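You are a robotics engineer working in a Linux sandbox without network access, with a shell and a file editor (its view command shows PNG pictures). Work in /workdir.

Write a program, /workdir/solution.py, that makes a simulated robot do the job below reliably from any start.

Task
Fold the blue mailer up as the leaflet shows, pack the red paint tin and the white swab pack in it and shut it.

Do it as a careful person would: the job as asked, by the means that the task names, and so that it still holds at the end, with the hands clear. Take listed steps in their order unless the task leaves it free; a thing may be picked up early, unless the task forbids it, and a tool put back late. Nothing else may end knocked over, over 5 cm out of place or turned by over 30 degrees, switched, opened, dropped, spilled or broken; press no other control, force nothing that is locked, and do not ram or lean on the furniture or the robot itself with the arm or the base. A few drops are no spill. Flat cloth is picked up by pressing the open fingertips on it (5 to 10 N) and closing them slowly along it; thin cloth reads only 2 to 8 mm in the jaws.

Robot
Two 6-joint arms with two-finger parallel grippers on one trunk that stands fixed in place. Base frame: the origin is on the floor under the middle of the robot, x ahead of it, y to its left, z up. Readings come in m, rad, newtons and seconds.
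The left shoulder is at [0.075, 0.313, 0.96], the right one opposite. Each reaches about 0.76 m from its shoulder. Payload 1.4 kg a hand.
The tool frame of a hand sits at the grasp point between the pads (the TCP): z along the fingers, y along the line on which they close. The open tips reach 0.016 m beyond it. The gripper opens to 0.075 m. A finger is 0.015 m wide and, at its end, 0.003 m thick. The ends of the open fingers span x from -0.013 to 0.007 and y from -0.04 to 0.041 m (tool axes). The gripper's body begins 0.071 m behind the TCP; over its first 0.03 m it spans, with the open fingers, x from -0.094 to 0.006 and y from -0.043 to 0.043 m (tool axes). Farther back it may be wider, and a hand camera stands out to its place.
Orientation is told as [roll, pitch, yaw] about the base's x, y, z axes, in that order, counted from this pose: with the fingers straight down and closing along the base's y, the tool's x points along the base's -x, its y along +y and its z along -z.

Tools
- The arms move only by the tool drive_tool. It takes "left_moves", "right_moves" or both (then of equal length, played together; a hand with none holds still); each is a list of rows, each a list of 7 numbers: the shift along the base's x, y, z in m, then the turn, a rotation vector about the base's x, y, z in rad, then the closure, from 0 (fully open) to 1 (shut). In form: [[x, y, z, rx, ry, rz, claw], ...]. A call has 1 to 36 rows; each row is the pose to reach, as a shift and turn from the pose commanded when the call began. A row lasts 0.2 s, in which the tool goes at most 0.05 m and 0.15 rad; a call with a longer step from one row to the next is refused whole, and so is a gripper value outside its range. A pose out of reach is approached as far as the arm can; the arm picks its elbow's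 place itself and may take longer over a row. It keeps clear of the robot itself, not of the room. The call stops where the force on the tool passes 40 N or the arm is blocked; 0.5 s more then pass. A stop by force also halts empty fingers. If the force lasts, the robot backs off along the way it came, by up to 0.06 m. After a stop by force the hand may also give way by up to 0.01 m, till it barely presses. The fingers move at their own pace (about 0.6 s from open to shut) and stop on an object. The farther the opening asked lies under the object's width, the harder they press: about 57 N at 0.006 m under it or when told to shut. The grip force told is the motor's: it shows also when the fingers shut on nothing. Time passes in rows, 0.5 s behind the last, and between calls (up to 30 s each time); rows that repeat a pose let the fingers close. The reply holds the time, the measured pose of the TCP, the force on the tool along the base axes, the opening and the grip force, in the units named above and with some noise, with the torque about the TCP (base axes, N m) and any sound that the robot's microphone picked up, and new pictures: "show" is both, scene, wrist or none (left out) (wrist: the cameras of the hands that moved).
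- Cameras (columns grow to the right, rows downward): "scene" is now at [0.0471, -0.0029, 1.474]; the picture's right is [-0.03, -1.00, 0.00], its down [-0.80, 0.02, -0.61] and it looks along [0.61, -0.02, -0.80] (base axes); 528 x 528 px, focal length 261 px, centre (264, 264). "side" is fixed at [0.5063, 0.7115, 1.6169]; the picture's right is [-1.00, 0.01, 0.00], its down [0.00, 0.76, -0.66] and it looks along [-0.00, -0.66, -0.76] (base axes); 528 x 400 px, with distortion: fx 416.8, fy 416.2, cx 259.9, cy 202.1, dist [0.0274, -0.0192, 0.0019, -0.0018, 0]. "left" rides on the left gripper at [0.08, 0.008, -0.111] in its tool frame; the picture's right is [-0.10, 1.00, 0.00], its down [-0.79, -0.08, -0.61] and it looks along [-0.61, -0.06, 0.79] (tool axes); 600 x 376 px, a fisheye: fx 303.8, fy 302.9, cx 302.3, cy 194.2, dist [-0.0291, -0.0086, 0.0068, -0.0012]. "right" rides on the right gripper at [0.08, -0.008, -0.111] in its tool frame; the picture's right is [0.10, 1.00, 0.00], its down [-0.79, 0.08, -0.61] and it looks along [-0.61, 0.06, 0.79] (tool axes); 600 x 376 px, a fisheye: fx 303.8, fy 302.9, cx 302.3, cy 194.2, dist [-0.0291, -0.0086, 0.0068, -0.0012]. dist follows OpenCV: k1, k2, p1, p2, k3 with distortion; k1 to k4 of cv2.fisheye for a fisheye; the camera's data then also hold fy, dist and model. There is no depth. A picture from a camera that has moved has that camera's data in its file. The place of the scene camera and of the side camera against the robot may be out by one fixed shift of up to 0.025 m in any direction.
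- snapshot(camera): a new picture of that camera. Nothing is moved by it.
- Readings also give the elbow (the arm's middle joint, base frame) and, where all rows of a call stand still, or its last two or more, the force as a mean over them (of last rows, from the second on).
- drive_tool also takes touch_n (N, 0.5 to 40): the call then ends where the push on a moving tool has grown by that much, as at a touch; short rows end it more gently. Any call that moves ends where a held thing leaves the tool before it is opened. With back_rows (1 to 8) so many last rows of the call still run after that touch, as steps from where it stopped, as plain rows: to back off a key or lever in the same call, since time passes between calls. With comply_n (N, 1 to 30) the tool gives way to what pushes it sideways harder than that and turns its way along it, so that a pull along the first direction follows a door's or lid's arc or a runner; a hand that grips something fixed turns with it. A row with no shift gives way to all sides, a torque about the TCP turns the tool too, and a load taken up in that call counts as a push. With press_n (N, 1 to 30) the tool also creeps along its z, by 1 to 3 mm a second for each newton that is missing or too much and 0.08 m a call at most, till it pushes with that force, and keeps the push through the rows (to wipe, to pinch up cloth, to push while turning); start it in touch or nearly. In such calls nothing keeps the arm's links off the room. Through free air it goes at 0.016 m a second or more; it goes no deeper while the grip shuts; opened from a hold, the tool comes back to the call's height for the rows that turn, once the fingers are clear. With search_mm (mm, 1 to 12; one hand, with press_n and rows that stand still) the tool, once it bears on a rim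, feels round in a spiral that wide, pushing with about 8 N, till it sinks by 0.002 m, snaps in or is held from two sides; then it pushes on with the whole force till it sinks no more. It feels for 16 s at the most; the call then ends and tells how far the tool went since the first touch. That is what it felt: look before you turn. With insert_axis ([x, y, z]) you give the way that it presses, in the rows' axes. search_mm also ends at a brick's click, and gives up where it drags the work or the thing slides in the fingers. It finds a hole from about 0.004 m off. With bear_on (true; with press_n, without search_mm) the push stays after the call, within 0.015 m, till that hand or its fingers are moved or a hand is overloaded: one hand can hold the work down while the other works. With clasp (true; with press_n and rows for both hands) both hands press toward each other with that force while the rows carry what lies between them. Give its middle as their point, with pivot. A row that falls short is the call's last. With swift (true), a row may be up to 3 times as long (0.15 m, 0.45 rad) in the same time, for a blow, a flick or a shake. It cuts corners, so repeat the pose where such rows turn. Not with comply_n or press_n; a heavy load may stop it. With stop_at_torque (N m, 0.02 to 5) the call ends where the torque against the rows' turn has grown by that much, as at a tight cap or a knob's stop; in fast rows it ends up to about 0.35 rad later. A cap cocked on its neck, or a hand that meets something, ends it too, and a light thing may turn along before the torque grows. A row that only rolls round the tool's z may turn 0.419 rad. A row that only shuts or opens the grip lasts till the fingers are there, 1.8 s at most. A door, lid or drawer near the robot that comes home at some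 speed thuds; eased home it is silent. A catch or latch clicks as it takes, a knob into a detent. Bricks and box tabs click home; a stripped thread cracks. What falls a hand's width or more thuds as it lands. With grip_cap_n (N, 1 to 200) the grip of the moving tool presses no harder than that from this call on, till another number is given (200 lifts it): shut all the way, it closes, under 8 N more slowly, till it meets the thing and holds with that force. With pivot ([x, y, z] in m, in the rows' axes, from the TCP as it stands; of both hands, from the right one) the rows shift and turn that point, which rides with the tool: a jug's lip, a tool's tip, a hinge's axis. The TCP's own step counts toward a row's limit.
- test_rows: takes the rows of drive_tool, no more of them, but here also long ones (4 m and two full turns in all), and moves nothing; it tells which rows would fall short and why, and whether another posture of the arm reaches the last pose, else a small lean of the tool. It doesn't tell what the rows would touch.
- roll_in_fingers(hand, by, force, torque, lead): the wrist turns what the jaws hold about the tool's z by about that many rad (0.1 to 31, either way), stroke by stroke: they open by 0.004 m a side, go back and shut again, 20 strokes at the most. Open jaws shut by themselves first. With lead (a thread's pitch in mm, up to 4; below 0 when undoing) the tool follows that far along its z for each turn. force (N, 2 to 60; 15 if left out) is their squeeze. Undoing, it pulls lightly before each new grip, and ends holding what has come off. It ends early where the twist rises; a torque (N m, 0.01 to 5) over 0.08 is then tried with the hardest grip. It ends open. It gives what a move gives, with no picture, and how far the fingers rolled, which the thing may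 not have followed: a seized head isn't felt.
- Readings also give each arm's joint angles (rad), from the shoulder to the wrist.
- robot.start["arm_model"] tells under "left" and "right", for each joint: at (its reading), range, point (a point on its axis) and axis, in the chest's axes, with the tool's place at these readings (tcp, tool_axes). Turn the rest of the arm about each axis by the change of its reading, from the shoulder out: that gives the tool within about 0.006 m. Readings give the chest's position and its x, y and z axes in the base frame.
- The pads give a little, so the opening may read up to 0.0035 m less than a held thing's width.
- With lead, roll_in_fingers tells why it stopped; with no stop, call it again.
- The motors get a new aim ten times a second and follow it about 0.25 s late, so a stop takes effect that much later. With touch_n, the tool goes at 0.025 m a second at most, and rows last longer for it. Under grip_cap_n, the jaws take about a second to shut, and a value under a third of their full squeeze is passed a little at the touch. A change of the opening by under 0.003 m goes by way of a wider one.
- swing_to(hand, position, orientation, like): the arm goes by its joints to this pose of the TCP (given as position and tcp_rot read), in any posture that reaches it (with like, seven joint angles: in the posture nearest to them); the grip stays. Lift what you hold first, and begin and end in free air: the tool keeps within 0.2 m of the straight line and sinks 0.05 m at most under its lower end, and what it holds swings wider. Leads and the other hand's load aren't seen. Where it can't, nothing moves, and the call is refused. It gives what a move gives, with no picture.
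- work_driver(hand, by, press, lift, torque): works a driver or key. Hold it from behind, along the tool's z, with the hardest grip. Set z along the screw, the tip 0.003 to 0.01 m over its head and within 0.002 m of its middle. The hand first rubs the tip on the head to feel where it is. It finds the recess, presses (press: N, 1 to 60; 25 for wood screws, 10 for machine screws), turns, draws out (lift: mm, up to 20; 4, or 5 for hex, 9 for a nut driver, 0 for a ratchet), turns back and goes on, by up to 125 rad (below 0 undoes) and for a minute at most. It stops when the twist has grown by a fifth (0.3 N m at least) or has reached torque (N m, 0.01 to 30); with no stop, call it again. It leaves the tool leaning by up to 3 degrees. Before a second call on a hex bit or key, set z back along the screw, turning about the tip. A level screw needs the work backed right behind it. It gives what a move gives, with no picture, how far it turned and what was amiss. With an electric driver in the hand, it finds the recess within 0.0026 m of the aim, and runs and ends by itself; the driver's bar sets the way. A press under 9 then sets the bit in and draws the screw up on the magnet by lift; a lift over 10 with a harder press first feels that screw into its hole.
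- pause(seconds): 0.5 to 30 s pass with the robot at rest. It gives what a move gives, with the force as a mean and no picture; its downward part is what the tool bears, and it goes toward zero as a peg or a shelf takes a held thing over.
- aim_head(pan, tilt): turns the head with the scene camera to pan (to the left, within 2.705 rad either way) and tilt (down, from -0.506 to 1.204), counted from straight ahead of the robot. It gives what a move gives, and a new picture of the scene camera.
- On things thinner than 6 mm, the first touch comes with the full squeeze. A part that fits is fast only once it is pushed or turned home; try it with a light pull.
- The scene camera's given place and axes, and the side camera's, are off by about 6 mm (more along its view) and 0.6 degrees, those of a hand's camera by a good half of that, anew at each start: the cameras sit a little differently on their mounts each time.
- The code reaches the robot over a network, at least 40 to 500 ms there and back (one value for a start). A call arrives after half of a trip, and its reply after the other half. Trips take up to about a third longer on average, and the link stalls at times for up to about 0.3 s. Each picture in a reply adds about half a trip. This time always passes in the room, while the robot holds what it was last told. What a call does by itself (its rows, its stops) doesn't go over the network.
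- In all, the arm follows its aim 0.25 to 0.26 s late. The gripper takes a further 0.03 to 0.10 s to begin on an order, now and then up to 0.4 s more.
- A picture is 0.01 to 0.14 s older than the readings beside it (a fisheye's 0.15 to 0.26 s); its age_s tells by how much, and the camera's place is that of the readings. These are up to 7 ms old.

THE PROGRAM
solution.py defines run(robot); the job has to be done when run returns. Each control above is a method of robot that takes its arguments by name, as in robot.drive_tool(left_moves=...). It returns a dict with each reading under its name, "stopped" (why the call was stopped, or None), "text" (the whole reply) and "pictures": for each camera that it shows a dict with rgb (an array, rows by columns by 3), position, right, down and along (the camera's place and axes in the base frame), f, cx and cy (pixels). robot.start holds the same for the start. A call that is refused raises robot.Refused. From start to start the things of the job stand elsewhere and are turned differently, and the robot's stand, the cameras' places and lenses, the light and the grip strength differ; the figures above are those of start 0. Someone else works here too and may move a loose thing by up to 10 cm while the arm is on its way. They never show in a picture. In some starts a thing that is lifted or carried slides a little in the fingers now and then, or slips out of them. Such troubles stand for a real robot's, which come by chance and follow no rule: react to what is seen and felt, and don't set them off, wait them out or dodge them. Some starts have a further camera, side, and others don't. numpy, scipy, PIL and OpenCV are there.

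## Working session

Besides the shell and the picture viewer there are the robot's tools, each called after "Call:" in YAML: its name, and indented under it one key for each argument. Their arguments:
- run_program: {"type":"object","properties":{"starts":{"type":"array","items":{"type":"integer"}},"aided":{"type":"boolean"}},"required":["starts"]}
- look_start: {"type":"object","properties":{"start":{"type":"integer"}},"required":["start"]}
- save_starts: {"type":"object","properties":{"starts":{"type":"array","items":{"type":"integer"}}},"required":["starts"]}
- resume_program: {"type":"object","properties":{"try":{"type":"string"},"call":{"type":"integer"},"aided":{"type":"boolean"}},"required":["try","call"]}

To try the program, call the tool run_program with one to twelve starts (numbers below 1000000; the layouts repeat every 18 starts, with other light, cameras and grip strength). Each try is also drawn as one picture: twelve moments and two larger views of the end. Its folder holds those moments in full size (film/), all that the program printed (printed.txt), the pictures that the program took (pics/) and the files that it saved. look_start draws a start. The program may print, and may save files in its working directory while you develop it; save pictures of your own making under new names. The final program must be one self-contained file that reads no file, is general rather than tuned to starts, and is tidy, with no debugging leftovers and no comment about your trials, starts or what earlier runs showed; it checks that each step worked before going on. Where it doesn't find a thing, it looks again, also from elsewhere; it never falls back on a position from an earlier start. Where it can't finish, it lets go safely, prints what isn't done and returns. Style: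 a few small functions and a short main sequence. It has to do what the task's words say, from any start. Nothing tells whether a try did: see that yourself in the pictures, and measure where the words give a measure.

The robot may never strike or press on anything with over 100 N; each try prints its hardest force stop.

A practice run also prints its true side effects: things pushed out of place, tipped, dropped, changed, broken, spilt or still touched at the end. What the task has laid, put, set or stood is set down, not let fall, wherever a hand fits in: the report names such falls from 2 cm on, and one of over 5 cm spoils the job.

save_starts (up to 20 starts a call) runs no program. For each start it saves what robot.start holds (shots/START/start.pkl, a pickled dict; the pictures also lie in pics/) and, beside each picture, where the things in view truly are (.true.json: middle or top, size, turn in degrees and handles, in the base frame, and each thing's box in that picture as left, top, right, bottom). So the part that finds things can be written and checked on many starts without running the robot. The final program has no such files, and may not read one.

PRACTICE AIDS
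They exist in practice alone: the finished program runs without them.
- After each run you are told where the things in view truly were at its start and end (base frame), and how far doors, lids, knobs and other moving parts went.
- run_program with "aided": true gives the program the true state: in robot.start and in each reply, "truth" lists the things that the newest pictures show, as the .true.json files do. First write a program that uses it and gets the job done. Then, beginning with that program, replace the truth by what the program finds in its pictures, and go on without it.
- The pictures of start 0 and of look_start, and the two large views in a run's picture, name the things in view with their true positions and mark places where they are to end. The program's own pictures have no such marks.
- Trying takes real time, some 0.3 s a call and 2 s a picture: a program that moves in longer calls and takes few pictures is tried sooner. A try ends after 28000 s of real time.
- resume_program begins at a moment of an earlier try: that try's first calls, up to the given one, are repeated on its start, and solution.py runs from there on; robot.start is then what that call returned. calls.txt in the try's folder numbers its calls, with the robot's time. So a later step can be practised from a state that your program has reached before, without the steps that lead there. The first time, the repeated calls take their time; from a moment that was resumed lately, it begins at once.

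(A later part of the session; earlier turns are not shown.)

```bash
cd /workdir; wc -l dev/*.py; ls runs | tail -20
```

```text
    15 dev/build.py
     7 dev/build0.py
    42 dev/cal.py
    41 dev/cal2.py
    22 dev/cal3.py
    22 dev/cal4.py
    24 dev/cam.py
   673 dev/core.py
    92 dev/devx.py
    78 dev/dry.py
    20 dev/e1.py
    24 dev/e10.py
    15 dev/e11.py
    19 dev/e12.py
     7 dev/e13.py
    27 dev/e14.py
    22 dev/e15.py
    25 dev/e16.py
    39 dev/e17.py
     9 dev/e18.py
    11 dev/e19.py
    12 dev/e2.py
    12 dev/e20.py
    12 dev/e21.py
    15 dev/e22.py
     8 dev/e23.py
    10 dev/e24.py
     5 dev/e25.py
    13 dev/e26.py
     5 dev/e27.py
    17 dev/e28.py
    12 dev/e29.py
    14 dev/e3.py
     4 dev/e30.py
    28 dev/e31.py
     3 dev/e32.py
    17 dev/e4.py
    10 dev/e5.py
    11 dev/e6.py
     5 dev/e7.py
    18 dev/e8.py
    16 dev/e9.py
    49 dev/fit0.py
    17 dev/fric.py
    33 dev/kin.py
   146 dev/lib0.py
   186 dev/main.py
    23 dev/mon.py
    22 dev/offl.py
    12 dev/ov.py
    72 dev/post.py
   783 dev/steps.py
    16 dev/stiff.py
    18 dev/t1.py
     8 dev/t2.py
     7 dev/t3.py
  2873 total
075_start7
075_start8
075_start9
076_start8
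077_start8
078_start8
079_start8
080_start8
081_start12
081_start17
081_start18
081_start2
081_start23
081_start27
081_start28
081_start29
081_start3
081_start32
081_start33
081_start6
```

```bash
cd /workdir; cat dev/core.py
```

```text
import copy
import re

import cv2
import numpy as np
from scipy.ndimage import map_coordinates
from scipy.spatial.transform import Rotation

HANDS = ('left', 'right')
SIDE = {'left': -1, 'right': 1}
DOWN = np.diag([-1.0, 1.0, -1.0])
UP = np.array([0.0, 0.0, 1.0])
TIP = (0, 0, 16)
OPEN = 75.0
APEX_X, APEX_Y = 5.0, 2.0


class Trouble(Exception):
    """A step of the job could not be done."""


class Mishap(Trouble):
    """A try has gone wrong; it can be made again."""


# ---------------------------------------------------------------- geometry

def cross(a, b):
    a, b = np.asarray(a, float), np.asarray(b, float)
    return a[..., [1, 2, 0]] * b[..., [2, 0, 1]] - a[..., [2, 0, 1]] * b[..., [1, 2, 0]]


def turn(degrees):
    """Rotation matrix of a rotation vector given in degrees."""
    return cv2.Rodrigues(np.radians(np.array(degrees, float)))[0]


def turn_of(matrix):
    return np.degrees(Rotation.from_matrix(matrix).as_rotvec())


def tool(yaw=0, pitch=0, tilt=0):
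    """Hand orientation in the mailer's frame. At zero the fingers point down and close along u,
    with the camera in front. pitch swings the fingertips toward +v, tilt toward +u."""
    return turn([0, -tilt, 0]) @ turn([pitch, 0, 0]) @ turn([0, 0, 90 + yaw]) @ DOWN


class Way:
    """A point of a path: the point `at` of the tool goes to `place` and presses there with `force`."""

    def __init__(self, place, hand, gap=0, force=(0, 0, 0), at=TIP):
        self.place, self.force, self.at = (np.array(vector, float) for vector in (place, force, at))
        self.hand, self.gap = hand, gap

    def but(self, **changes):
        return Way(**{**vars(self), **changes})

    def moved(self, *shift, **changes):
        return self.but(place=self.place + shift, **changes)


# ---------------------------------------------------------------- arms

class Arm:
    """Kinematics of one arm, with a model of its soft, sticky and slightly bent joints."""
    JOINTS = [0, 1, 3, 4, 5, 6]
    STIFFNESS = np.radians([65, 65, 65, 15, 10, 10])        # N m per degree
    FRICTION = np.array([0.22, 0.68, 0.5, 0.45, 0.5, 0.42])  # degrees of lag
    FLEX = np.array([0.08, 0.09, 0.04, 0.3, 0.2, 0.2])      # degrees per N m, not in the readings

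    def __init__(self, name, start):
        model, chest = start['arm_model'][name], np.array(start['chest position']) * 1000
        self.name = name
        self.zero = np.degrees(model['at'])[self.JOINTS]
        self.range = np.degrees(model['range'])[self.JOINTS]
        self.points = np.array(model['point'])[self.JOINTS] * 1000 + chest
        self.axes = np.array(model['axis'])[self.JOINTS]
        self.axes /= np.linalg.norm(self.axes, axis=1)[:, None]
        self.tcp = np.array(model['tcp']) * 1000 + chest
        self.frame = Rotation.from_matrix(np.array(model['tool_axes']).T).as_matrix()
        self.offset = np.zeros(6)
        self.gap = min(OPEN, start[name + '_width'] * 1000)
        self.read(start)
        self.relax()

    def read(self, reply):
        self.reading = np.degrees(reply[self.name + '_joint angles'])[self.JOINTS]
        self.read_pose = (np.array(reply[self.name + '_position']) * 1000,
                          Rotation.from_euler('xyz', reply[self.name + '_tcp_rot']).as_matrix() @ DOWN)
        self.width = reply[self.name + '_width'] * 1000

    def relax(self):
        """The robot has set its aim to where the hand stands."""
        self.aim, self.goal = self.read_pose, self.reading
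        self.slack, self.force, self.at = np.zeros(6), np.zeros(3), np.array(TIP, float)

    def forward(self, q):
        rot, shift, points, axes = np.eye(3), np.zeros(3), [], []
        for axis, point, angle in zip(self.axes, self.points, q - self.zero):
            points.append(rot @ point + shift)
            axes.append(rot @ axis)
            step = turn(axis * angle)
            shift, rot = shift + rot @ (point - step @ point), rot @ step
        return rot @ self.tcp + shift, rot @ self.frame, np.array(points), np.array(axes)

    def inverse(self, place, hand, q):
        """True joint angles for a pose of the TCP, and by how much it is missed.
        The elbow stays bent, because the stretched arm shakes. At a joint's limit the place counts most."""
        low, high = (self.range + [3, -3]).T + self.offset
        low[2] = 45
        free = np.ones(6, bool)
        for _ in range(40):
            p, rot, points, axes = self.forward(q)
            lever = 200 if free.all() else 40
            miss = np.r_[place - p, lever * np.radians(turn_of(hand @ rot.T))]
            jac = np.vstack([cross(axes, p - points).T, lever * axes.T]) * free
            step = np.degrees(np.linalg.solve(jac.T @ jac + 10 * np.eye(6), jac.T @ miss))
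            if np.abs(step).max() < 0.003:
                break
            blocked = ((q <= low) & (step < 0)) | ((q >= high) & (step > 0))
            free &= ~blocked
            if not blocked.any():
                q = np.clip(q + step * min(1, 20 / np.abs(step).max()), low, high)
        return q, np.linalg.norm(miss)

    def torques(self, q, force, at):
        """Joint torques that the arm's weight brings and that a force at the tool needs."""
        p, rot, points, axes = self.forward(q)
        weight = np.zeros(6)
        for mass, centre, n in ((1.0, points[1:3].mean(0), 2), (1.0, points[2:4].mean(0), 3), (0.35, points[3], 3),
                                (0.35, points[4:].mean(0), 4), (0.8, p + rot @ [-30, 0, -90], 6)):
            weight[:n] -= 9.81 * mass * cross(axes[:n], centre - points[:n])[:, 2]
        return weight / 1000, cross(axes, p + rot @ at - points) @ force / 1000

    def bent(self, q):
        """True joint angles, but for the fixed offsets."""
        weight, push = self.torques(q, self.force, self.at)
        return q + self.FLEX * (weight - push)

    def pose(self, q=None):
        """True pose of the TCP."""
        return self.forward(self.bent(self.reading if q is None else q) + self.offset)[:2]

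    def step(self, place, hand, force, at):
        """Next aim that brings the tool's point `at` truly to `place`, pressing with `force`."""
        q, miss = self.inverse(place - hand @ at, hand, self.bent(self.goal) + self.offset)
        weight, push = self.torques(q, force, at)
        goal = q - self.offset - self.FLEX * (weight - push)
        self.slack = np.clip(self.slack + (goal - self.goal) / 0.15, -1, 1)
        self.goal, self.force, self.at = goal, force, at
        aim = goal + push / self.STIFFNESS + self.FRICTION * self.slack
        return self.forward(np.clip(aim, self.range[:, 0] + 0.5, self.range[:, 1] - 0.5))[:2], miss


# ---------------------------------------------------------------- the mailer

def panels():
    """name: (parent, outward direction, distance of the crease, outline), as the blank lies flat."""
    def both(half):
        return half + [(-u, v) for u, v in half[::-1]]

    table = {
        'base': (None, None, 0, both([(98, -59), (98, 59)])),
        'front': ('base', (0, -1), 59, both([(95, -59), (95, -123), (10.5, -123), (7.5, -115.5), (0.1, -112.5)])),
        'back': ('base', (0, 1), 59, both([(95, 59), (95, 124)])),
        'lid': ('back', (0, 1), 124, both([(87, 124), (87, 239)])),
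        'tuck': ('lid', (0, 1), 239, both([(82, 239), (82, 280), (77, 291), (66, 296)]))}
    ear = [(95, 62.5), (145, 62.5), (148, 65.5), (148, 108), (124, 119.5), (95, 120.5)]
    wing = [(87, 125), (105, 131.5), (118, 143), (130, 158), (142, 177), (142, 215), (87, 231)]
    for hand, s in SIDE.items():
        for name, parent, crease, outline in (
                ('front ear', 'front', 95, [(u, -v) for u, v in ear]),
                ('back ear', 'back', 95, ear),
                ('wing', 'lid', 87, wing),
                ('outer', 'base', 98, [(98, -60), (163.3, -60), (163.3, 60), (98, 60)]),
                ('top', hand + ' outer', 163.3, [(163.3, -56.5), (170, -56.5), (170, 56.5), (163.3, 56.5)]),
                ('inner', hand + ' top', 170, [(170, -56.5), (233, -53.5), (233, 53.5), (170, 56.5)])):
            table[f'{hand} {name}'] = (parent, (s, 0), crease, [(s * u, v) for u, v in outline])
    return table


def outline_points(outline, spacing=5):
    """Points along an outline, the outward normal at each, and which of them are corners."""
    corners = np.array(outline, float)
    sense = np.sign(cv2.contourArea(corners.astype(np.float32), True))
    points, normals, is_corner = [], [], []
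    for a, b in zip(corners, np.roll(corners, -1, 0)):
        length = np.linalg.norm(b - a)
        count = max(1, round(length / spacing))
        for k in range(count):
            points.append([*(a + (b - a) * k / count), 0])
            normals.append([sense * (b - a)[1] / length, -sense * (b - a)[0] / length, 0])
            is_corner.append(k == 0)
    return np.array(points), np.array(normals), np.array(is_corner)


PANELS = panels()
CREASES = [*list(PANELS)[1:], 'base']
OUTLINES = [outline_points(panel[3]) for panel in PANELS.values()]
CORNER = np.concatenate([outline[2] for outline in OUTLINES])
CUTS = np.cumsum([len(outline[0]) for outline in OUTLINES])[:-1]


def panel_frames(angles):
    """For each panel, the rotation and shift from the flat blank to the folded mailer.
    The angle of the base tells how far the whole is tipped back on the foot of its back wall."""
    tipped, foot = turn([-angles.get('base', 0), 0, 0]), np.array([0, 59, 0])
    frames = {'base': (tipped, 1.5 * UP + foot - tipped @ foot)}
    for name in CREASES[:-1]:
        parent, (du, dv), crease, _ = PANELS[name]
        angle = angles.get(name, 0)
        rot, shift = frames[parent]
        fold, pivot = turn([dv * angle, -du * angle, 0]), crease * np.array([du, dv, 0])
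        frames[name] = rot @ fold, shift + rot @ (pivot - fold @ pivot)
    return frames


# ---------------------------------------------------------------- pictures

class Picture:
    """A camera picture, sorted into the mailer's blue, bright background and the rest."""

    def __init__(self, name, data, arm=None):
        self.name, self.data, self.arm = name, data, arm
        self.place = np.array(data['position']) * 1000
        self.axes = np.array([data['right'], data['down'], data['along']], float)
        rgb = data['rgb'].astype(np.float32)
        self.chroma = np.maximum(rgb[..., 2] - rgb[..., 0], -30)
        tint, light = (rgb[..., 2] - rgb[..., 0]) / (rgb.sum(2) + 30), rgb.sum(2)
        self.clear = np.ones(light.shape, np.uint8)
        self.dark = (tint < 0.06) & (light < 0.55 * np.percentile(light, 85))
        if arm:
            self.joints, self.width = arm.bent(arm.reading), arm.width
            self.read_pose, self.model_pose = arm.read_pose, arm.forward(arm.reading)[:2]
            self.hide_fingers()
        self.blue = ((tint > 0.09) * self.clear).astype(np.float32)
        self.ground = ((tint < 0.01) * (light > 0.4 * np.percentile(light, 80)) * self.clear).astype(np.float32)
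        _, labels, stats, _ = cv2.connectedComponentsWithStats(self.ground.astype(np.uint8))
        self.vote = (self.blue - self.ground * (stats[labels, cv2.CC_STAT_AREA] > 0.015 * light.size))[::2, ::2]

    def hide_fingers(self):
        place, hand = self.read_pose
        sections = ((16, -9, 3), (-12, -30, 9), (-37, -55, 20), (-55, -94, 28), (-80, -94, 28))
        parts = [[(x, s * (self.width / 2 + y), z) for z, back, thick in sections for x in (6, back)
                  for y in (0, thick)] for s in (-1, 1)]
        parts.append([(x, y, z) for x in (10, -94) for y in np.linspace(-58, 58, 7) for z in (-66, -105)])
        for part in parts:
            pixels = self.project(np.array(part) @ hand.T + place, self.place, self.axes)
            cv2.fillConvexPoly(self.clear, cv2.convexHull(pixels.astype(np.int32)), 0)
        self.clear = cv2.erode(self.clear, np.ones((21, 21), np.uint8))

    def fingertips(self, errors):
        """Pixels of the two fingertips, given the errors of the camera's mount."""
        place, hand = self.read_pose
        tips = np.array([(APEX_X, s * (self.width / 2 + APEX_Y), 16) for s in (-1, 1)]) @ hand.T + place
        return self.project(tips, self.place + hand @ errors[3:6], self.axes @ turn(hand @ errors[:3]).T)

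    def find_fingertips(self):
        """Pixels at which the two dark fingers end."""
        solid = cv2.morphologyEx(self.dark.astype(np.uint8), cv2.MORPH_OPEN, np.ones((3, 3), np.uint8))
        found = []
        for column, row in self.fingertips(np.zeros(6)).astype(int):
            labels = cv2.connectedComponents(solid[row - 35:row + 45, column - 40:column + 40])[1]
            rows, columns = np.nonzero(labels == np.bincount(labels[-1], minlength=2)[1:].argmax() + 1)
            top = rows <= rows.min() + 2 if len(rows) else []
            found.append((columns[top].mean() + column - 40, rows.min() + row - 35) if len(rows) else (np.nan,) * 2)
        return np.array(found)

    def camera(self, errors):
        """True place and axes of the camera, given the errors of its mount and of its arm's joints."""
        if not self.arm:
            return self.place + errors[3:6], self.axes @ turn(errors[:3]).T
        (p0, r0), (p1, r1) = self.model_pose, self.arm.forward(self.joints + errors[6:12])[:2]
        place, hand = self.read_pose
        swing = r1 @ r0.T
        return (place + p1 - p0 + swing @ (self.place - place + hand @ errors[3:6]),
                self.axes @ (swing @ turn(hand @ errors[:3])).T)

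    def project(self, points, place, axes):
        data = self.data
        x, y, z = np.moveaxis((points - place) @ axes.T, -1, 0)
        if data.get('model') == 'fisheye':
            radius = np.hypot(x, y) + 1e-9
            angle = np.arctan2(radius, z)
            scale = angle * np.polyval([*data['dist'][::-1], 1], np.minimum(angle, 1.3) ** 2) / radius
        else:
            scale = 1 / np.maximum(z, 1)
        return np.stack([data['cx'] + data['f'] * x * scale, data['cy'] + data.get('fy', data['f']) * y * scale], -1)

    def cover(self, pixels, scale=1.0):
        """Mask of the mailer's panels, whose outline points lie at these pixels."""
        mask = np.zeros(np.ceil(np.array(self.blue.shape) * scale).astype(int), np.uint8)
        for outline in np.split(np.clip(pixels * scale * 8, -3e4, 3e4).astype(np.int32), CUTS):
            cv2.fillPoly(mask, [outline], 1, shift=3)
        return mask

    def find_edges(self, pixels, normals, reach):
        """Along each normal, the distance to where blue gives way to background, and whether it does."""
        span = np.arange(-reach.max() - 4, reach.max() + 4, 0.5)
        where = pixels[:, None] + span[:, None] * normals[:, None]
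        chroma, blue, ground = (map_coordinates(layer, [where[..., 1], where[..., 0]], order=1)
                                for layer in (self.chroma, self.blue, self.ground))
        fall = (chroma[:, 6:-10] - chroma[:, 10:-6]) * (blue[:, 3:-13] > 0.5)
        fall *= (np.maximum(ground[:, 13:-3], ground[:, 16:]) > 0.5) * (np.abs(span[8:-8]) <= reach[:, None])
< truncated lines 305-399 >
...                  scores = [score(x) for x in tries]
                    if max(scores) > best:
                        best, self.mean = max(scores), tries[np.argmax(scores)]

    def agreement(self, picture):
        """Share of the mailer's expected shape in a picture that is blue and not background."""
        votes = picture.vote[picture.cover(self.pixels(picture, self.mean), 0.5) > 0]
        return (np.sum(votes > 0) + 1) / (np.sum(votes != 0) + 1)

    def edge_terms(self, picture, x, root, reach):
        """Misfit of the mailer's outline in a picture (pixels) and its derivative by the state."""
        pixels = self.pixels(picture, x)
        along = np.concatenate([np.roll(p, -1, 0) - p for p in np.split(pixels, CUTS)])
        normals = along[:, ::-1] * [1, -1] / (np.linalg.norm(along, axis=1)[:, None] + 1e-9)
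        normals *= np.where(((self.pixels(picture, x, 1) - pixels) * normals).sum(1) < 0, -1, 1)[:, None]
        free = 1 - picture.cover(pixels).astype(np.float32)
        use = ~CORNER & (np.linalg.norm(along, axis=1) > 0.5)
        for distance in (2.5, 5):
            use &= map_coordinates(free, (pixels + distance * normals).T[::-1], order=0) > 0
        jac = np.zeros((use.sum(), len(x)))
        if not use.any():
            return np.zeros(0), jac
        for i in np.r_[self.CAMERA[picture.name], self.SHAKE, self.TRUNK, self.POSE, self.ANGLES]:
            if self.cov[i, i] < 0.01:
                continue
            moved = self.pixels(picture, x + 0.01 * np.eye(len(x))[i])
            jac[:, i] = ((moved - pixels) * normals)[use].sum(1) / 0.01
        jac[:, self.BLEED[picture.name]] = -1
        jac, pixels = jac @ root, pixels - x[self.BLEED[picture.name]] * normals
        reach = np.minimum(reach, 3 + 3 * np.linalg.norm(jac, axis=1))
        misfit, found = picture.find_edges(pixels[use], normals[use], reach)
        return misfit[found], jac[found]

    def fit_mount(self, pictures):
        """Place a hand's camera by where it sees that hand's own open fingertips."""
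        picture, index = pictures[0], self.CAMERA[pictures[0].name][:6]
        seen = np.nanmedian([p.find_fingertips() for p in pictures], axis=0)
        expected, jac = picture.fingertips(self.mean[index]), np.zeros((4, len(self.mean)))
        for i, change in zip(index, np.eye(6)):
            jac[:, i] = (picture.fingertips(self.mean[index] + 0.1 * change) - expected).ravel() / 0.1
        misfit, spread = (seen - expected).ravel(), jac @ self.cov @ jac.T + 2 * np.eye(4)
        if misfit @ np.linalg.solve(spread, misfit) < 30:
            gain = self.cov @ jac.T @ np.linalg.inv(spread)
            self.mean, self.cov = self.mean + gain @ misfit, self.cov - gain @ jac @ self.cov

    def update(self, pictures, rough=False):
        """Fit the state to pictures. Returns how many outline points of each agree with it."""
        self.reset(self.SHAKE, 0, 0.15)
        values, vectors = np.linalg.eigh(self.cov)
        root = vectors * np.sqrt(np.maximum(values, 0))
        z = self.search(pictures, root) if rough else np.zeros(len(root))
        for reach in (18, 12, 8, 5, 3, 3)[0 if rough else 1:]:
            terms = [self.edge_terms(picture, self.mean + root @ z, root, reach) for picture in pictures]
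            misfit, jac = (np.concatenate(part) for part in zip(*terms))
            step = np.zeros(len(z))
            for _ in range(5):
                weight = 0.3 / (1 + ((misfit - jac @ step) / max(0.8, reach / 5)) ** 2) / max(1, reach / 5) ** 2
                normal = jac.T @ (jac * weight[:, None]) + np.eye(len(z))
                step = np.linalg.solve(normal, jac.T @ (weight * misfit) - z)
            z = z + step
        self.mean, self.cov = self.mean + root @ z, root @ np.linalg.solve(normal, root.T)
        return [int((np.abs(misfit) < 1.5).sum()) for misfit, _ in terms]


# ---------------------------------------------------------------- the robot

class Worker:
    """Moves both hands in the mailer's frame and keeps the belief up to date."""

    def __init__(self, robot):
        self.robot = robot
        self.arms = {name: Arm(name, robot.start) for name in HANDS}
        self.belief = Belief()
        self.reply, self.pictures = robot.start, []
        self.place, self.placed = (350, 0), False
        self.holder = self.pinch = None
        self.loose, self.clicks = [], 0

    def frame(self):
        """Origin and axes in which paths are given: the mailer's or, until it lies there, those of its work place."""
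        x = self.belief.mean.copy()
        if not self.placed:
            x[Belief.POSE[[0, 1, 3]]] = *self.place, -90
        return self.belief.frame(x)

    def tip(self, name, at=TIP):
        """Where a point of a hand truly is, in the mailer's frame."""
        (place, hand), (origin, frame) = self.arms[name].pose(), self.frame()
        return (place + hand @ at - origin) @ frame

    def here(self, name, at=None):
        """The last path point of a hand."""
        arm, (origin, frame) = self.arms[name], self.frame()
        place, hand = arm.pose(arm.goal)
        at = arm.at if at is None else np.array(at, float)
        return Way((place + hand @ at - origin) @ frame, frame.T @ hand, arm.gap, arm.force @ frame, at)

    def leg(self, ends, speed):
        """Aims, row by row, for the hands to go straight to these path points together."""
        origin, frame = self.frame()
        starts = {name: self.here(name, end.at) for name, end in ends.items()}
        swings = {name: turn_of(end.hand @ starts[name].hand.T) for name, end in ends.items()}
        count = int(np.ceil(max(max(np.linalg.norm(end.place - starts[name].place) / speed,
                                    np.linalg.norm(swings[name]) / min(6.5, speed * 0.6),
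                                    np.linalg.norm(end.force - starts[name].force) / 2.5, 0.1)
                                for name, end in ends.items())))
        rows = []
        for share in np.arange(1, count + 1) / count:
            row = {}
            for name, end in ends.items():
                arm, start = self.arms[name], starts[name]
                place = start.place + share * (end.place - start.place)
                force = start.force + share * (end.force - start.force)
                aim, miss = arm.step(origin + frame @ place, frame @ turn(share * swings[name]) @ start.hand,
                                     frame @ force, start.at)
                self.note_miss(name, miss)
                arm.gap = start.gap + share * (end.gap - start.gap)
                row[name] = (*aim, arm.gap)
            rows.append(row)
        return rows

    def note_miss(self, name, miss):
        pass

    def move(self, speed=30, hold=0, **paths):
        """Drive the hands along paths, point by point together; speed is in mm a row."""
        options = {key: paths.pop(key) for key in list(paths) if key not in HANDS}
        rows = []
        for i in range(max(map(len, paths.values()))):
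            rows += self.leg({name: path[i] for name, path in paths.items() if i < len(path)},
                             speed[min(i, len(speed) - 1)] if np.ndim(speed) else speed)
        self.play(rows + [{}] * hold, options)

    def play(self, rows, options):
        """Send rows of aims in calls that the robot accepts. Card that gives way between the fingers
        ends a call early: then go on."""
        moving = {name for row in rows for name in row} or HANDS
        for _ in range(12):
            last, fine = {name: (*arm.aim, arm.gap) for name, arm in self.arms.items()}, []
            stay, last = last, {name: last[name] for name in moving}
            for row in rows:
                row = {**last, **row}
                swings = {name: turn_of(row[name][1] @ last[name][1].T) for name in row}
                count = int(1 + max(max(np.linalg.norm(row[name][0] - last[name][0]) / 48,
                                        np.linalg.norm(swings[name]) / 8.4) for name in row))
                for share in np.arange(1, count + 1) / count:
                    fine.append({name: (last[name][0] + share * (row[name][0] - last[name][0]),
                                        turn(share * swings[name]) @ last[name][1], row[name][2]) for name in row})
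                last = row
            done = self.send(fine[:36], options)
            if done == len(fine):
                return
            rows = fine[done:]
            if self.reply['stopped']:
                moving, rows = HANDS, [{**stay, **row} for row in rows]

    def send(self, rows, options):
        """One call of the robot; returns how many of its rows are done."""
        moves = {}
        for name in rows[0]:
            place, hand = self.arms[name].aim
            moves[name + '_moves'] = [[*map(float, (row[name][0] - place) / 1000),
                                       *map(float, np.radians(turn_of(row[name][1] @ hand.T))),
                                       float(np.clip(1 - row[name][2] / OPEN, 0, 1))] for row in rows]
        reply = self.reply = self.robot.drive_tool(**moves, **options)
        self.clicks += reply['text'].count('click')
        for name, arm in self.arms.items():
            arm.read(reply)
            arm.aim = arm.read_pose if reply['stopped'] else rows[-1].get(name, arm.aim)[:2]
        early = re.search(r'row (\d+).*left the tool', reply['stopped'] or '')
        if early:
            return max(0, min(int(early[1]), len(rows)) - 2)
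        if reply['stopped']:
            for arm in self.arms.values():
                arm.relax()
        if reply['stopped'] or 'out of reach' in reply['text']:
            raise Mishap('a hand was stopped')
        return len(rows)

    def settle(self):
        """With both hands in free air, take out what is left between the aims and the hands."""
        for arm in self.arms.values():
            (p0, r0), (p1, r1) = arm.forward(arm.goal)[:2], arm.forward(arm.reading)[:2]
            if np.linalg.norm(p1 - p0) > 3.5:
                arm.aim, arm.goal = (arm.aim[0] + p1 - p0, r1 @ r0.T @ arm.aim[1]), arm.reading

    def picture(self, name):
        return Picture(name, self.robot.snapshot(camera=name)['pictures'][name], self.arms.get(name))

    def look(self, *cameras, rough=False):
        """Fit the belief to new pictures. If they do not agree with it, search again for a mailer
        that has been moved. Returns whether they agree."""
        self.pictures, fits = [self.picture(name) for name in cameras], []
        for doubt in ((0, 0), (50, 12)):
            belief = copy.deepcopy(self.belief)
            belief.loosen(*doubt)
            if not rough or any(doubt):
                belief.sweep(self.pictures)
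            support = [belief.update([picture], rough)[0] for picture in self.pictures]
            agreement = np.mean([belief.agreement(picture) for picture in self.pictures])
            fits.append((sum(support) * agreement ** 4, agreement, belief))
            self.note_fit(support, agreement)
            if agreement > 0.92:
                break
        _, agreement, belief = max(fits, key=lambda fit: fit[0])
        self.belief.mean, self.belief.cov = belief.mean, belief.cov
        self.recalibrate()
        return agreement > 0.85

    def note_fit(self, support, agreement):
        pass

    def recalibrate(self):
        for name, arm in self.arms.items():
            arm.offset = self.belief.mean[Belief.CAMERA[name][6:]]


def find_blank(worker):
    """First guess at the flat blank's pose from the scene camera, then a fit to its outline."""
    belief, picture = worker.belief, worker.picture('scene')
    count, labels, stats, _ = cv2.connectedComponentsWithStats(picture.blue.astype(np.uint8))
    if count < 2:
        return False
    rows, columns = np.nonzero(labels == 1 + stats[1:, cv2.CC_STAT_AREA].argmax())
    data = picture.data
    rays = np.c_[(columns - data['cx']) / data['f'], (rows - data['cy']) / data['f'], np.ones(len(rows))] @ picture.axes
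    depths = (belief.mean[belief.POSE[2]] - picture.place[2]) / np.minimum(rays[:, 2], -0.1)
    middle = np.average(picture.place + depths[:, None] * rays, axis=0, weights=depths ** 3)
    guesses = []
    for yaw in range(-180, 180, 6):
        x = belief.mean.copy()
        x[belief.POSE[[0, 1, 3]]] = *(middle - turn(yaw * UP) @ [0, 55, 0])[:2], yaw
        guesses.append((belief.overlap(picture, x), *x[belief.POSE[[0, 1, 3]]]))
    belief.reset(belief.POSE[[0, 1, 3]], max(guesses)[1:], [30, 30, 6])
    return belief.update([picture], rough=True)[0] > 120


# ---------------------------------------------------------------- the things to pack

ITEMS = {'tin': (120, 52, 19), 'swab pack': (82, 50, 20)}


def find_item(worker, picture, item, height=0):
    """Middle (u, v) of an item that lies at this height and the direction of its length, or None."""
    length, width, thickness = ITEMS[item]
    (origin, frame), (place, axes) = worker.frame(), worker.belief.camera(picture)
    grid = np.stack(np.meshgrid(np.arange(-700, 700, 2.0), np.arange(-300, 450, 2.0), height + thickness / 2), -1)[:, :, 0]
    points = grid @ frame.T + origin
    pixels = picture.project(points, place, axes).astype(np.float32)
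    seen = cv2.remap(picture.clear, pixels, None, cv2.INTER_NEAREST) * ((points - place) @ axes[2] > 30) > 0
    rgb = cv2.remap(cv2.blur(picture.data['rgb'], (2, 2)), pixels + 0.5, None, cv2.INTER_LINEAR).astype(np.float32)
    light = rgb.sum(2) + 30
    redness, tint = (rgb[..., 0] - rgb[..., 1]) / light, (rgb[..., 2] - rgb[..., 0]) / light
    desk = seen & (tint < -0.02) & (np.hypot(grid[..., 0], 2 * grid[..., 1] - 200) < 480)
    if desk.sum() < 500:
        return None
    redness, light = redness - np.median(redness[desk]), light / np.median(light[desk])
    if item == 'tin':
        mark = body = redness > 0.11
    else:
        mark = (redness < -0.07) & (rgb[..., 1] > rgb[..., 2] + 3)
        body = mark | (tint > np.median(tint[desk]) + 0.035) & (tint < 0.05) & (light > 0.6)
    mask = cv2.morphologyEx((body & seen).astype(np.uint8), cv2.MORPH_OPEN, np.ones((3, 3), np.uint8))
    mask = cv2.morphologyEx(mask, cv2.MORPH_CLOSE, np.ones((7, 7), np.uint8))
    best = (0.5, None)
    for contour in cv2.findContours(mask, cv2.RETR_EXTERNAL, cv2.CHAIN_APPROX_SIMPLE)[0]:
        (column, row), sides, angle = cv2.minAreaRect(contour)
        middle = grid[0, 0, :2] + [2 * column, 2 * row]
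        angle += 90 * (sides[1] > sides[0])
        eye = ((place - origin) @ frame - [*middle, height]) @ turn(angle * UP)
        misfit = np.abs(np.log((2 * np.sort(sides)[::-1] + 2) / ([length, width] + thickness * np.abs(eye[:2] / eye[2])))).sum()
        inside = cv2.drawContours(np.zeros_like(mask), [contour], 0, 1, -1) > 0 if misfit < best[0] else None
        if inside is not None and mark[inside].mean() > 0.04:
            best = misfit, (*middle, angle)
    return best[1]
```

```bash
cd /workdir; sed -n 303,400p dev/core.py
```

```text
        fall = (chroma[:, 6:-10] - chroma[:, 10:-6]) * (blue[:, 3:-13] > 0.5)
        fall *= (np.maximum(ground[:, 13:-3], ground[:, 16:]) > 0.5) * (np.abs(span[8:-8]) <= reach[:, None])
        best = (fall / (1 + (span[8:-8] / reach[:, None]) ** 2)).argmax(1)
        return span[8:-8][best], fall.max(1) > 5


class Belief:
    """Kalman estimate of the arms' and cameras' errors, the mailer's pose and its crease angles."""
    CAMERA = {'left': np.arange(12), 'right': np.arange(12, 24), 'scene': np.arange(24, 30)}
    SHAKE, TRUNK, POSE = np.arange(30, 36), np.arange(36, 42), np.arange(42, 46)
    BLEED = {'left': 46, 'right': 47, 'scene': 48}
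    ANGLES = np.arange(49, 49 + len(CREASES))

    def __init__(self):
        hand = [0.3] * 3 + [3, 3, 5] + [2, 1, 1, 3, 2, 2.5]
        scene, trunk = [0.7] * 3 + [14] * 3, [0.5, 0.7, 3, 4, 4, 4]
        spread = hand * 2 + scene + [0] * 6 + trunk + [0, 0, 20, 0] + [0.15, 0.15, 0.3] + [0.05] * len(CREASES)
        self.mean, self.cov = np.zeros(len(spread)), np.diag(np.square(spread))
        self.mean[self.POSE] = 400, 0, 740, -90
        self.mean[list(self.BLEED.values())] = 0.1, 0.1, 1.2
        self.mean[self.TRUNK[1]] = 0.7
        self.random = np.random.default_rng(0)

    def angles(self, x=None):
        return dict(zip(CREASES, (self.mean if x is None else x)[self.ANGLES]))

    def from_room(self, place, axes, x):
        """A pose in the room, in the frame that the arms stand in."""
        swing, chest = turn(x[self.TRUNK[:3]]), 960 * UP
        return swing @ (place - chest) + chest + x[self.TRUNK[3:]], swing @ axes

    def frame(self, x=None):
        """Origin and axes of the mailer: u to its right, v toward its lid, w up."""
        x = self.mean if x is None else x
        return self.from_room(x[self.POSE[:3]], turn(x[self.POSE[3]] * UP), x)

    def reset(self, index, value, spread):
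        self.cov[index, :] = self.cov[:, index] = 0
        self.mean[index], self.cov[index, index] = value, np.square(spread)

    def expect(self, crease, angle, spread):
        self.reset(self.ANGLES[CREASES.index(crease)], angle, spread)

    def loosen(self, shift, yaw):
        index = self.POSE[[0, 1, 3]]
        self.cov[index, index] += np.square([shift, shift, yaw])

    def camera(self, picture, x=None):
        x = self.mean if x is None else x
        errors = x[self.CAMERA[picture.name]]
        if picture.arm:
            return picture.camera(errors + np.r_[np.zeros(6), x[self.SHAKE]])
        place, axes = picture.camera(errors)
        place, axes = self.from_room(place, axes.T, x)
        return place, axes.T

    def pixels(self, picture, x, outward=0):
        """Where the outlines of the panels' visible faces lie in a picture."""
        place, axes = self.camera(picture, x)
        origin, frame = self.frame(x)
        eye, points = (place - origin) @ frame, []
        for (rot, shift), (flat, normals, _) in zip(panel_frames(self.angles(x)).values(), OUTLINES):
            face = 1.5 * np.clip((eye - shift) @ rot[:, 2] / 1.5, -1, 1)
            points.append((flat + outward * normals + face * UP) @ rot.T + shift)
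        return picture.project(np.concatenate(points) @ frame.T + origin, place, axes)

    def overlap(self, picture, x):
        return float(picture.vote[picture.cover(self.pixels(picture, x), 0.5) > 0].sum())

    def search(self, pictures, root, rounds=7, count=70):
        """Rough fit: the state, in units of its spread, at which the panels best cover the blue."""
        centre, width, best = np.zeros(len(root)), 1.0, (-np.inf, None)
        for _ in range(rounds):
            tries = centre + width * self.random.standard_normal((count, len(root)))
            tries[0] = centre
            scores = np.array([sum(self.overlap(p, self.mean + root @ z) for p in pictures) for z in tries])
            order = np.argsort(-scores)
            best = max(best, (scores[order[0]], tries[order[0]]), key=lambda pair: pair[0])
            centre, width = (tries[order[:5]].mean(0) + best[1]) / 2, width * 0.65
        return best[1]

    def sweep(self, pictures):
        """Rough fit of the mailer's pose and of its loose creases, one after the other."""
        spread, start = np.sqrt(np.diag(self.cov)), self.mean.copy()
        loose = [i for i in np.r_[self.POSE[[0, 1, 3]], self.ANGLES] if spread[i] > 1.5]
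        sizes = [np.sqrt(np.sum(picture.vote > 0) + 500) for picture in pictures]

        def score(x):
            doubt = 0.1 * np.sum(((x - start)[loose] / spread[loose]) ** 2)
            return sum(self.overlap(picture, x) / size for picture, size in zip(pictures, sizes)) - doubt

        best = score(self.mean)
        for width, count in ((3, 12), (2, 8), (0.8, 4), (0.4, 4), (0.2, 2), (0.1, 2)):
            for i in sorted(loose, key=lambda i: -spread[i] * (1 + (i in self.POSE))):
                if width * spread[i] > 1.2:
                    tries = self.mean + np.outer(np.linspace(-width, width, count) * spread[i], np.arange(len(start)) == i)
                    scores = [score(x) for x in tries]
                    if max(scores) > best:
```

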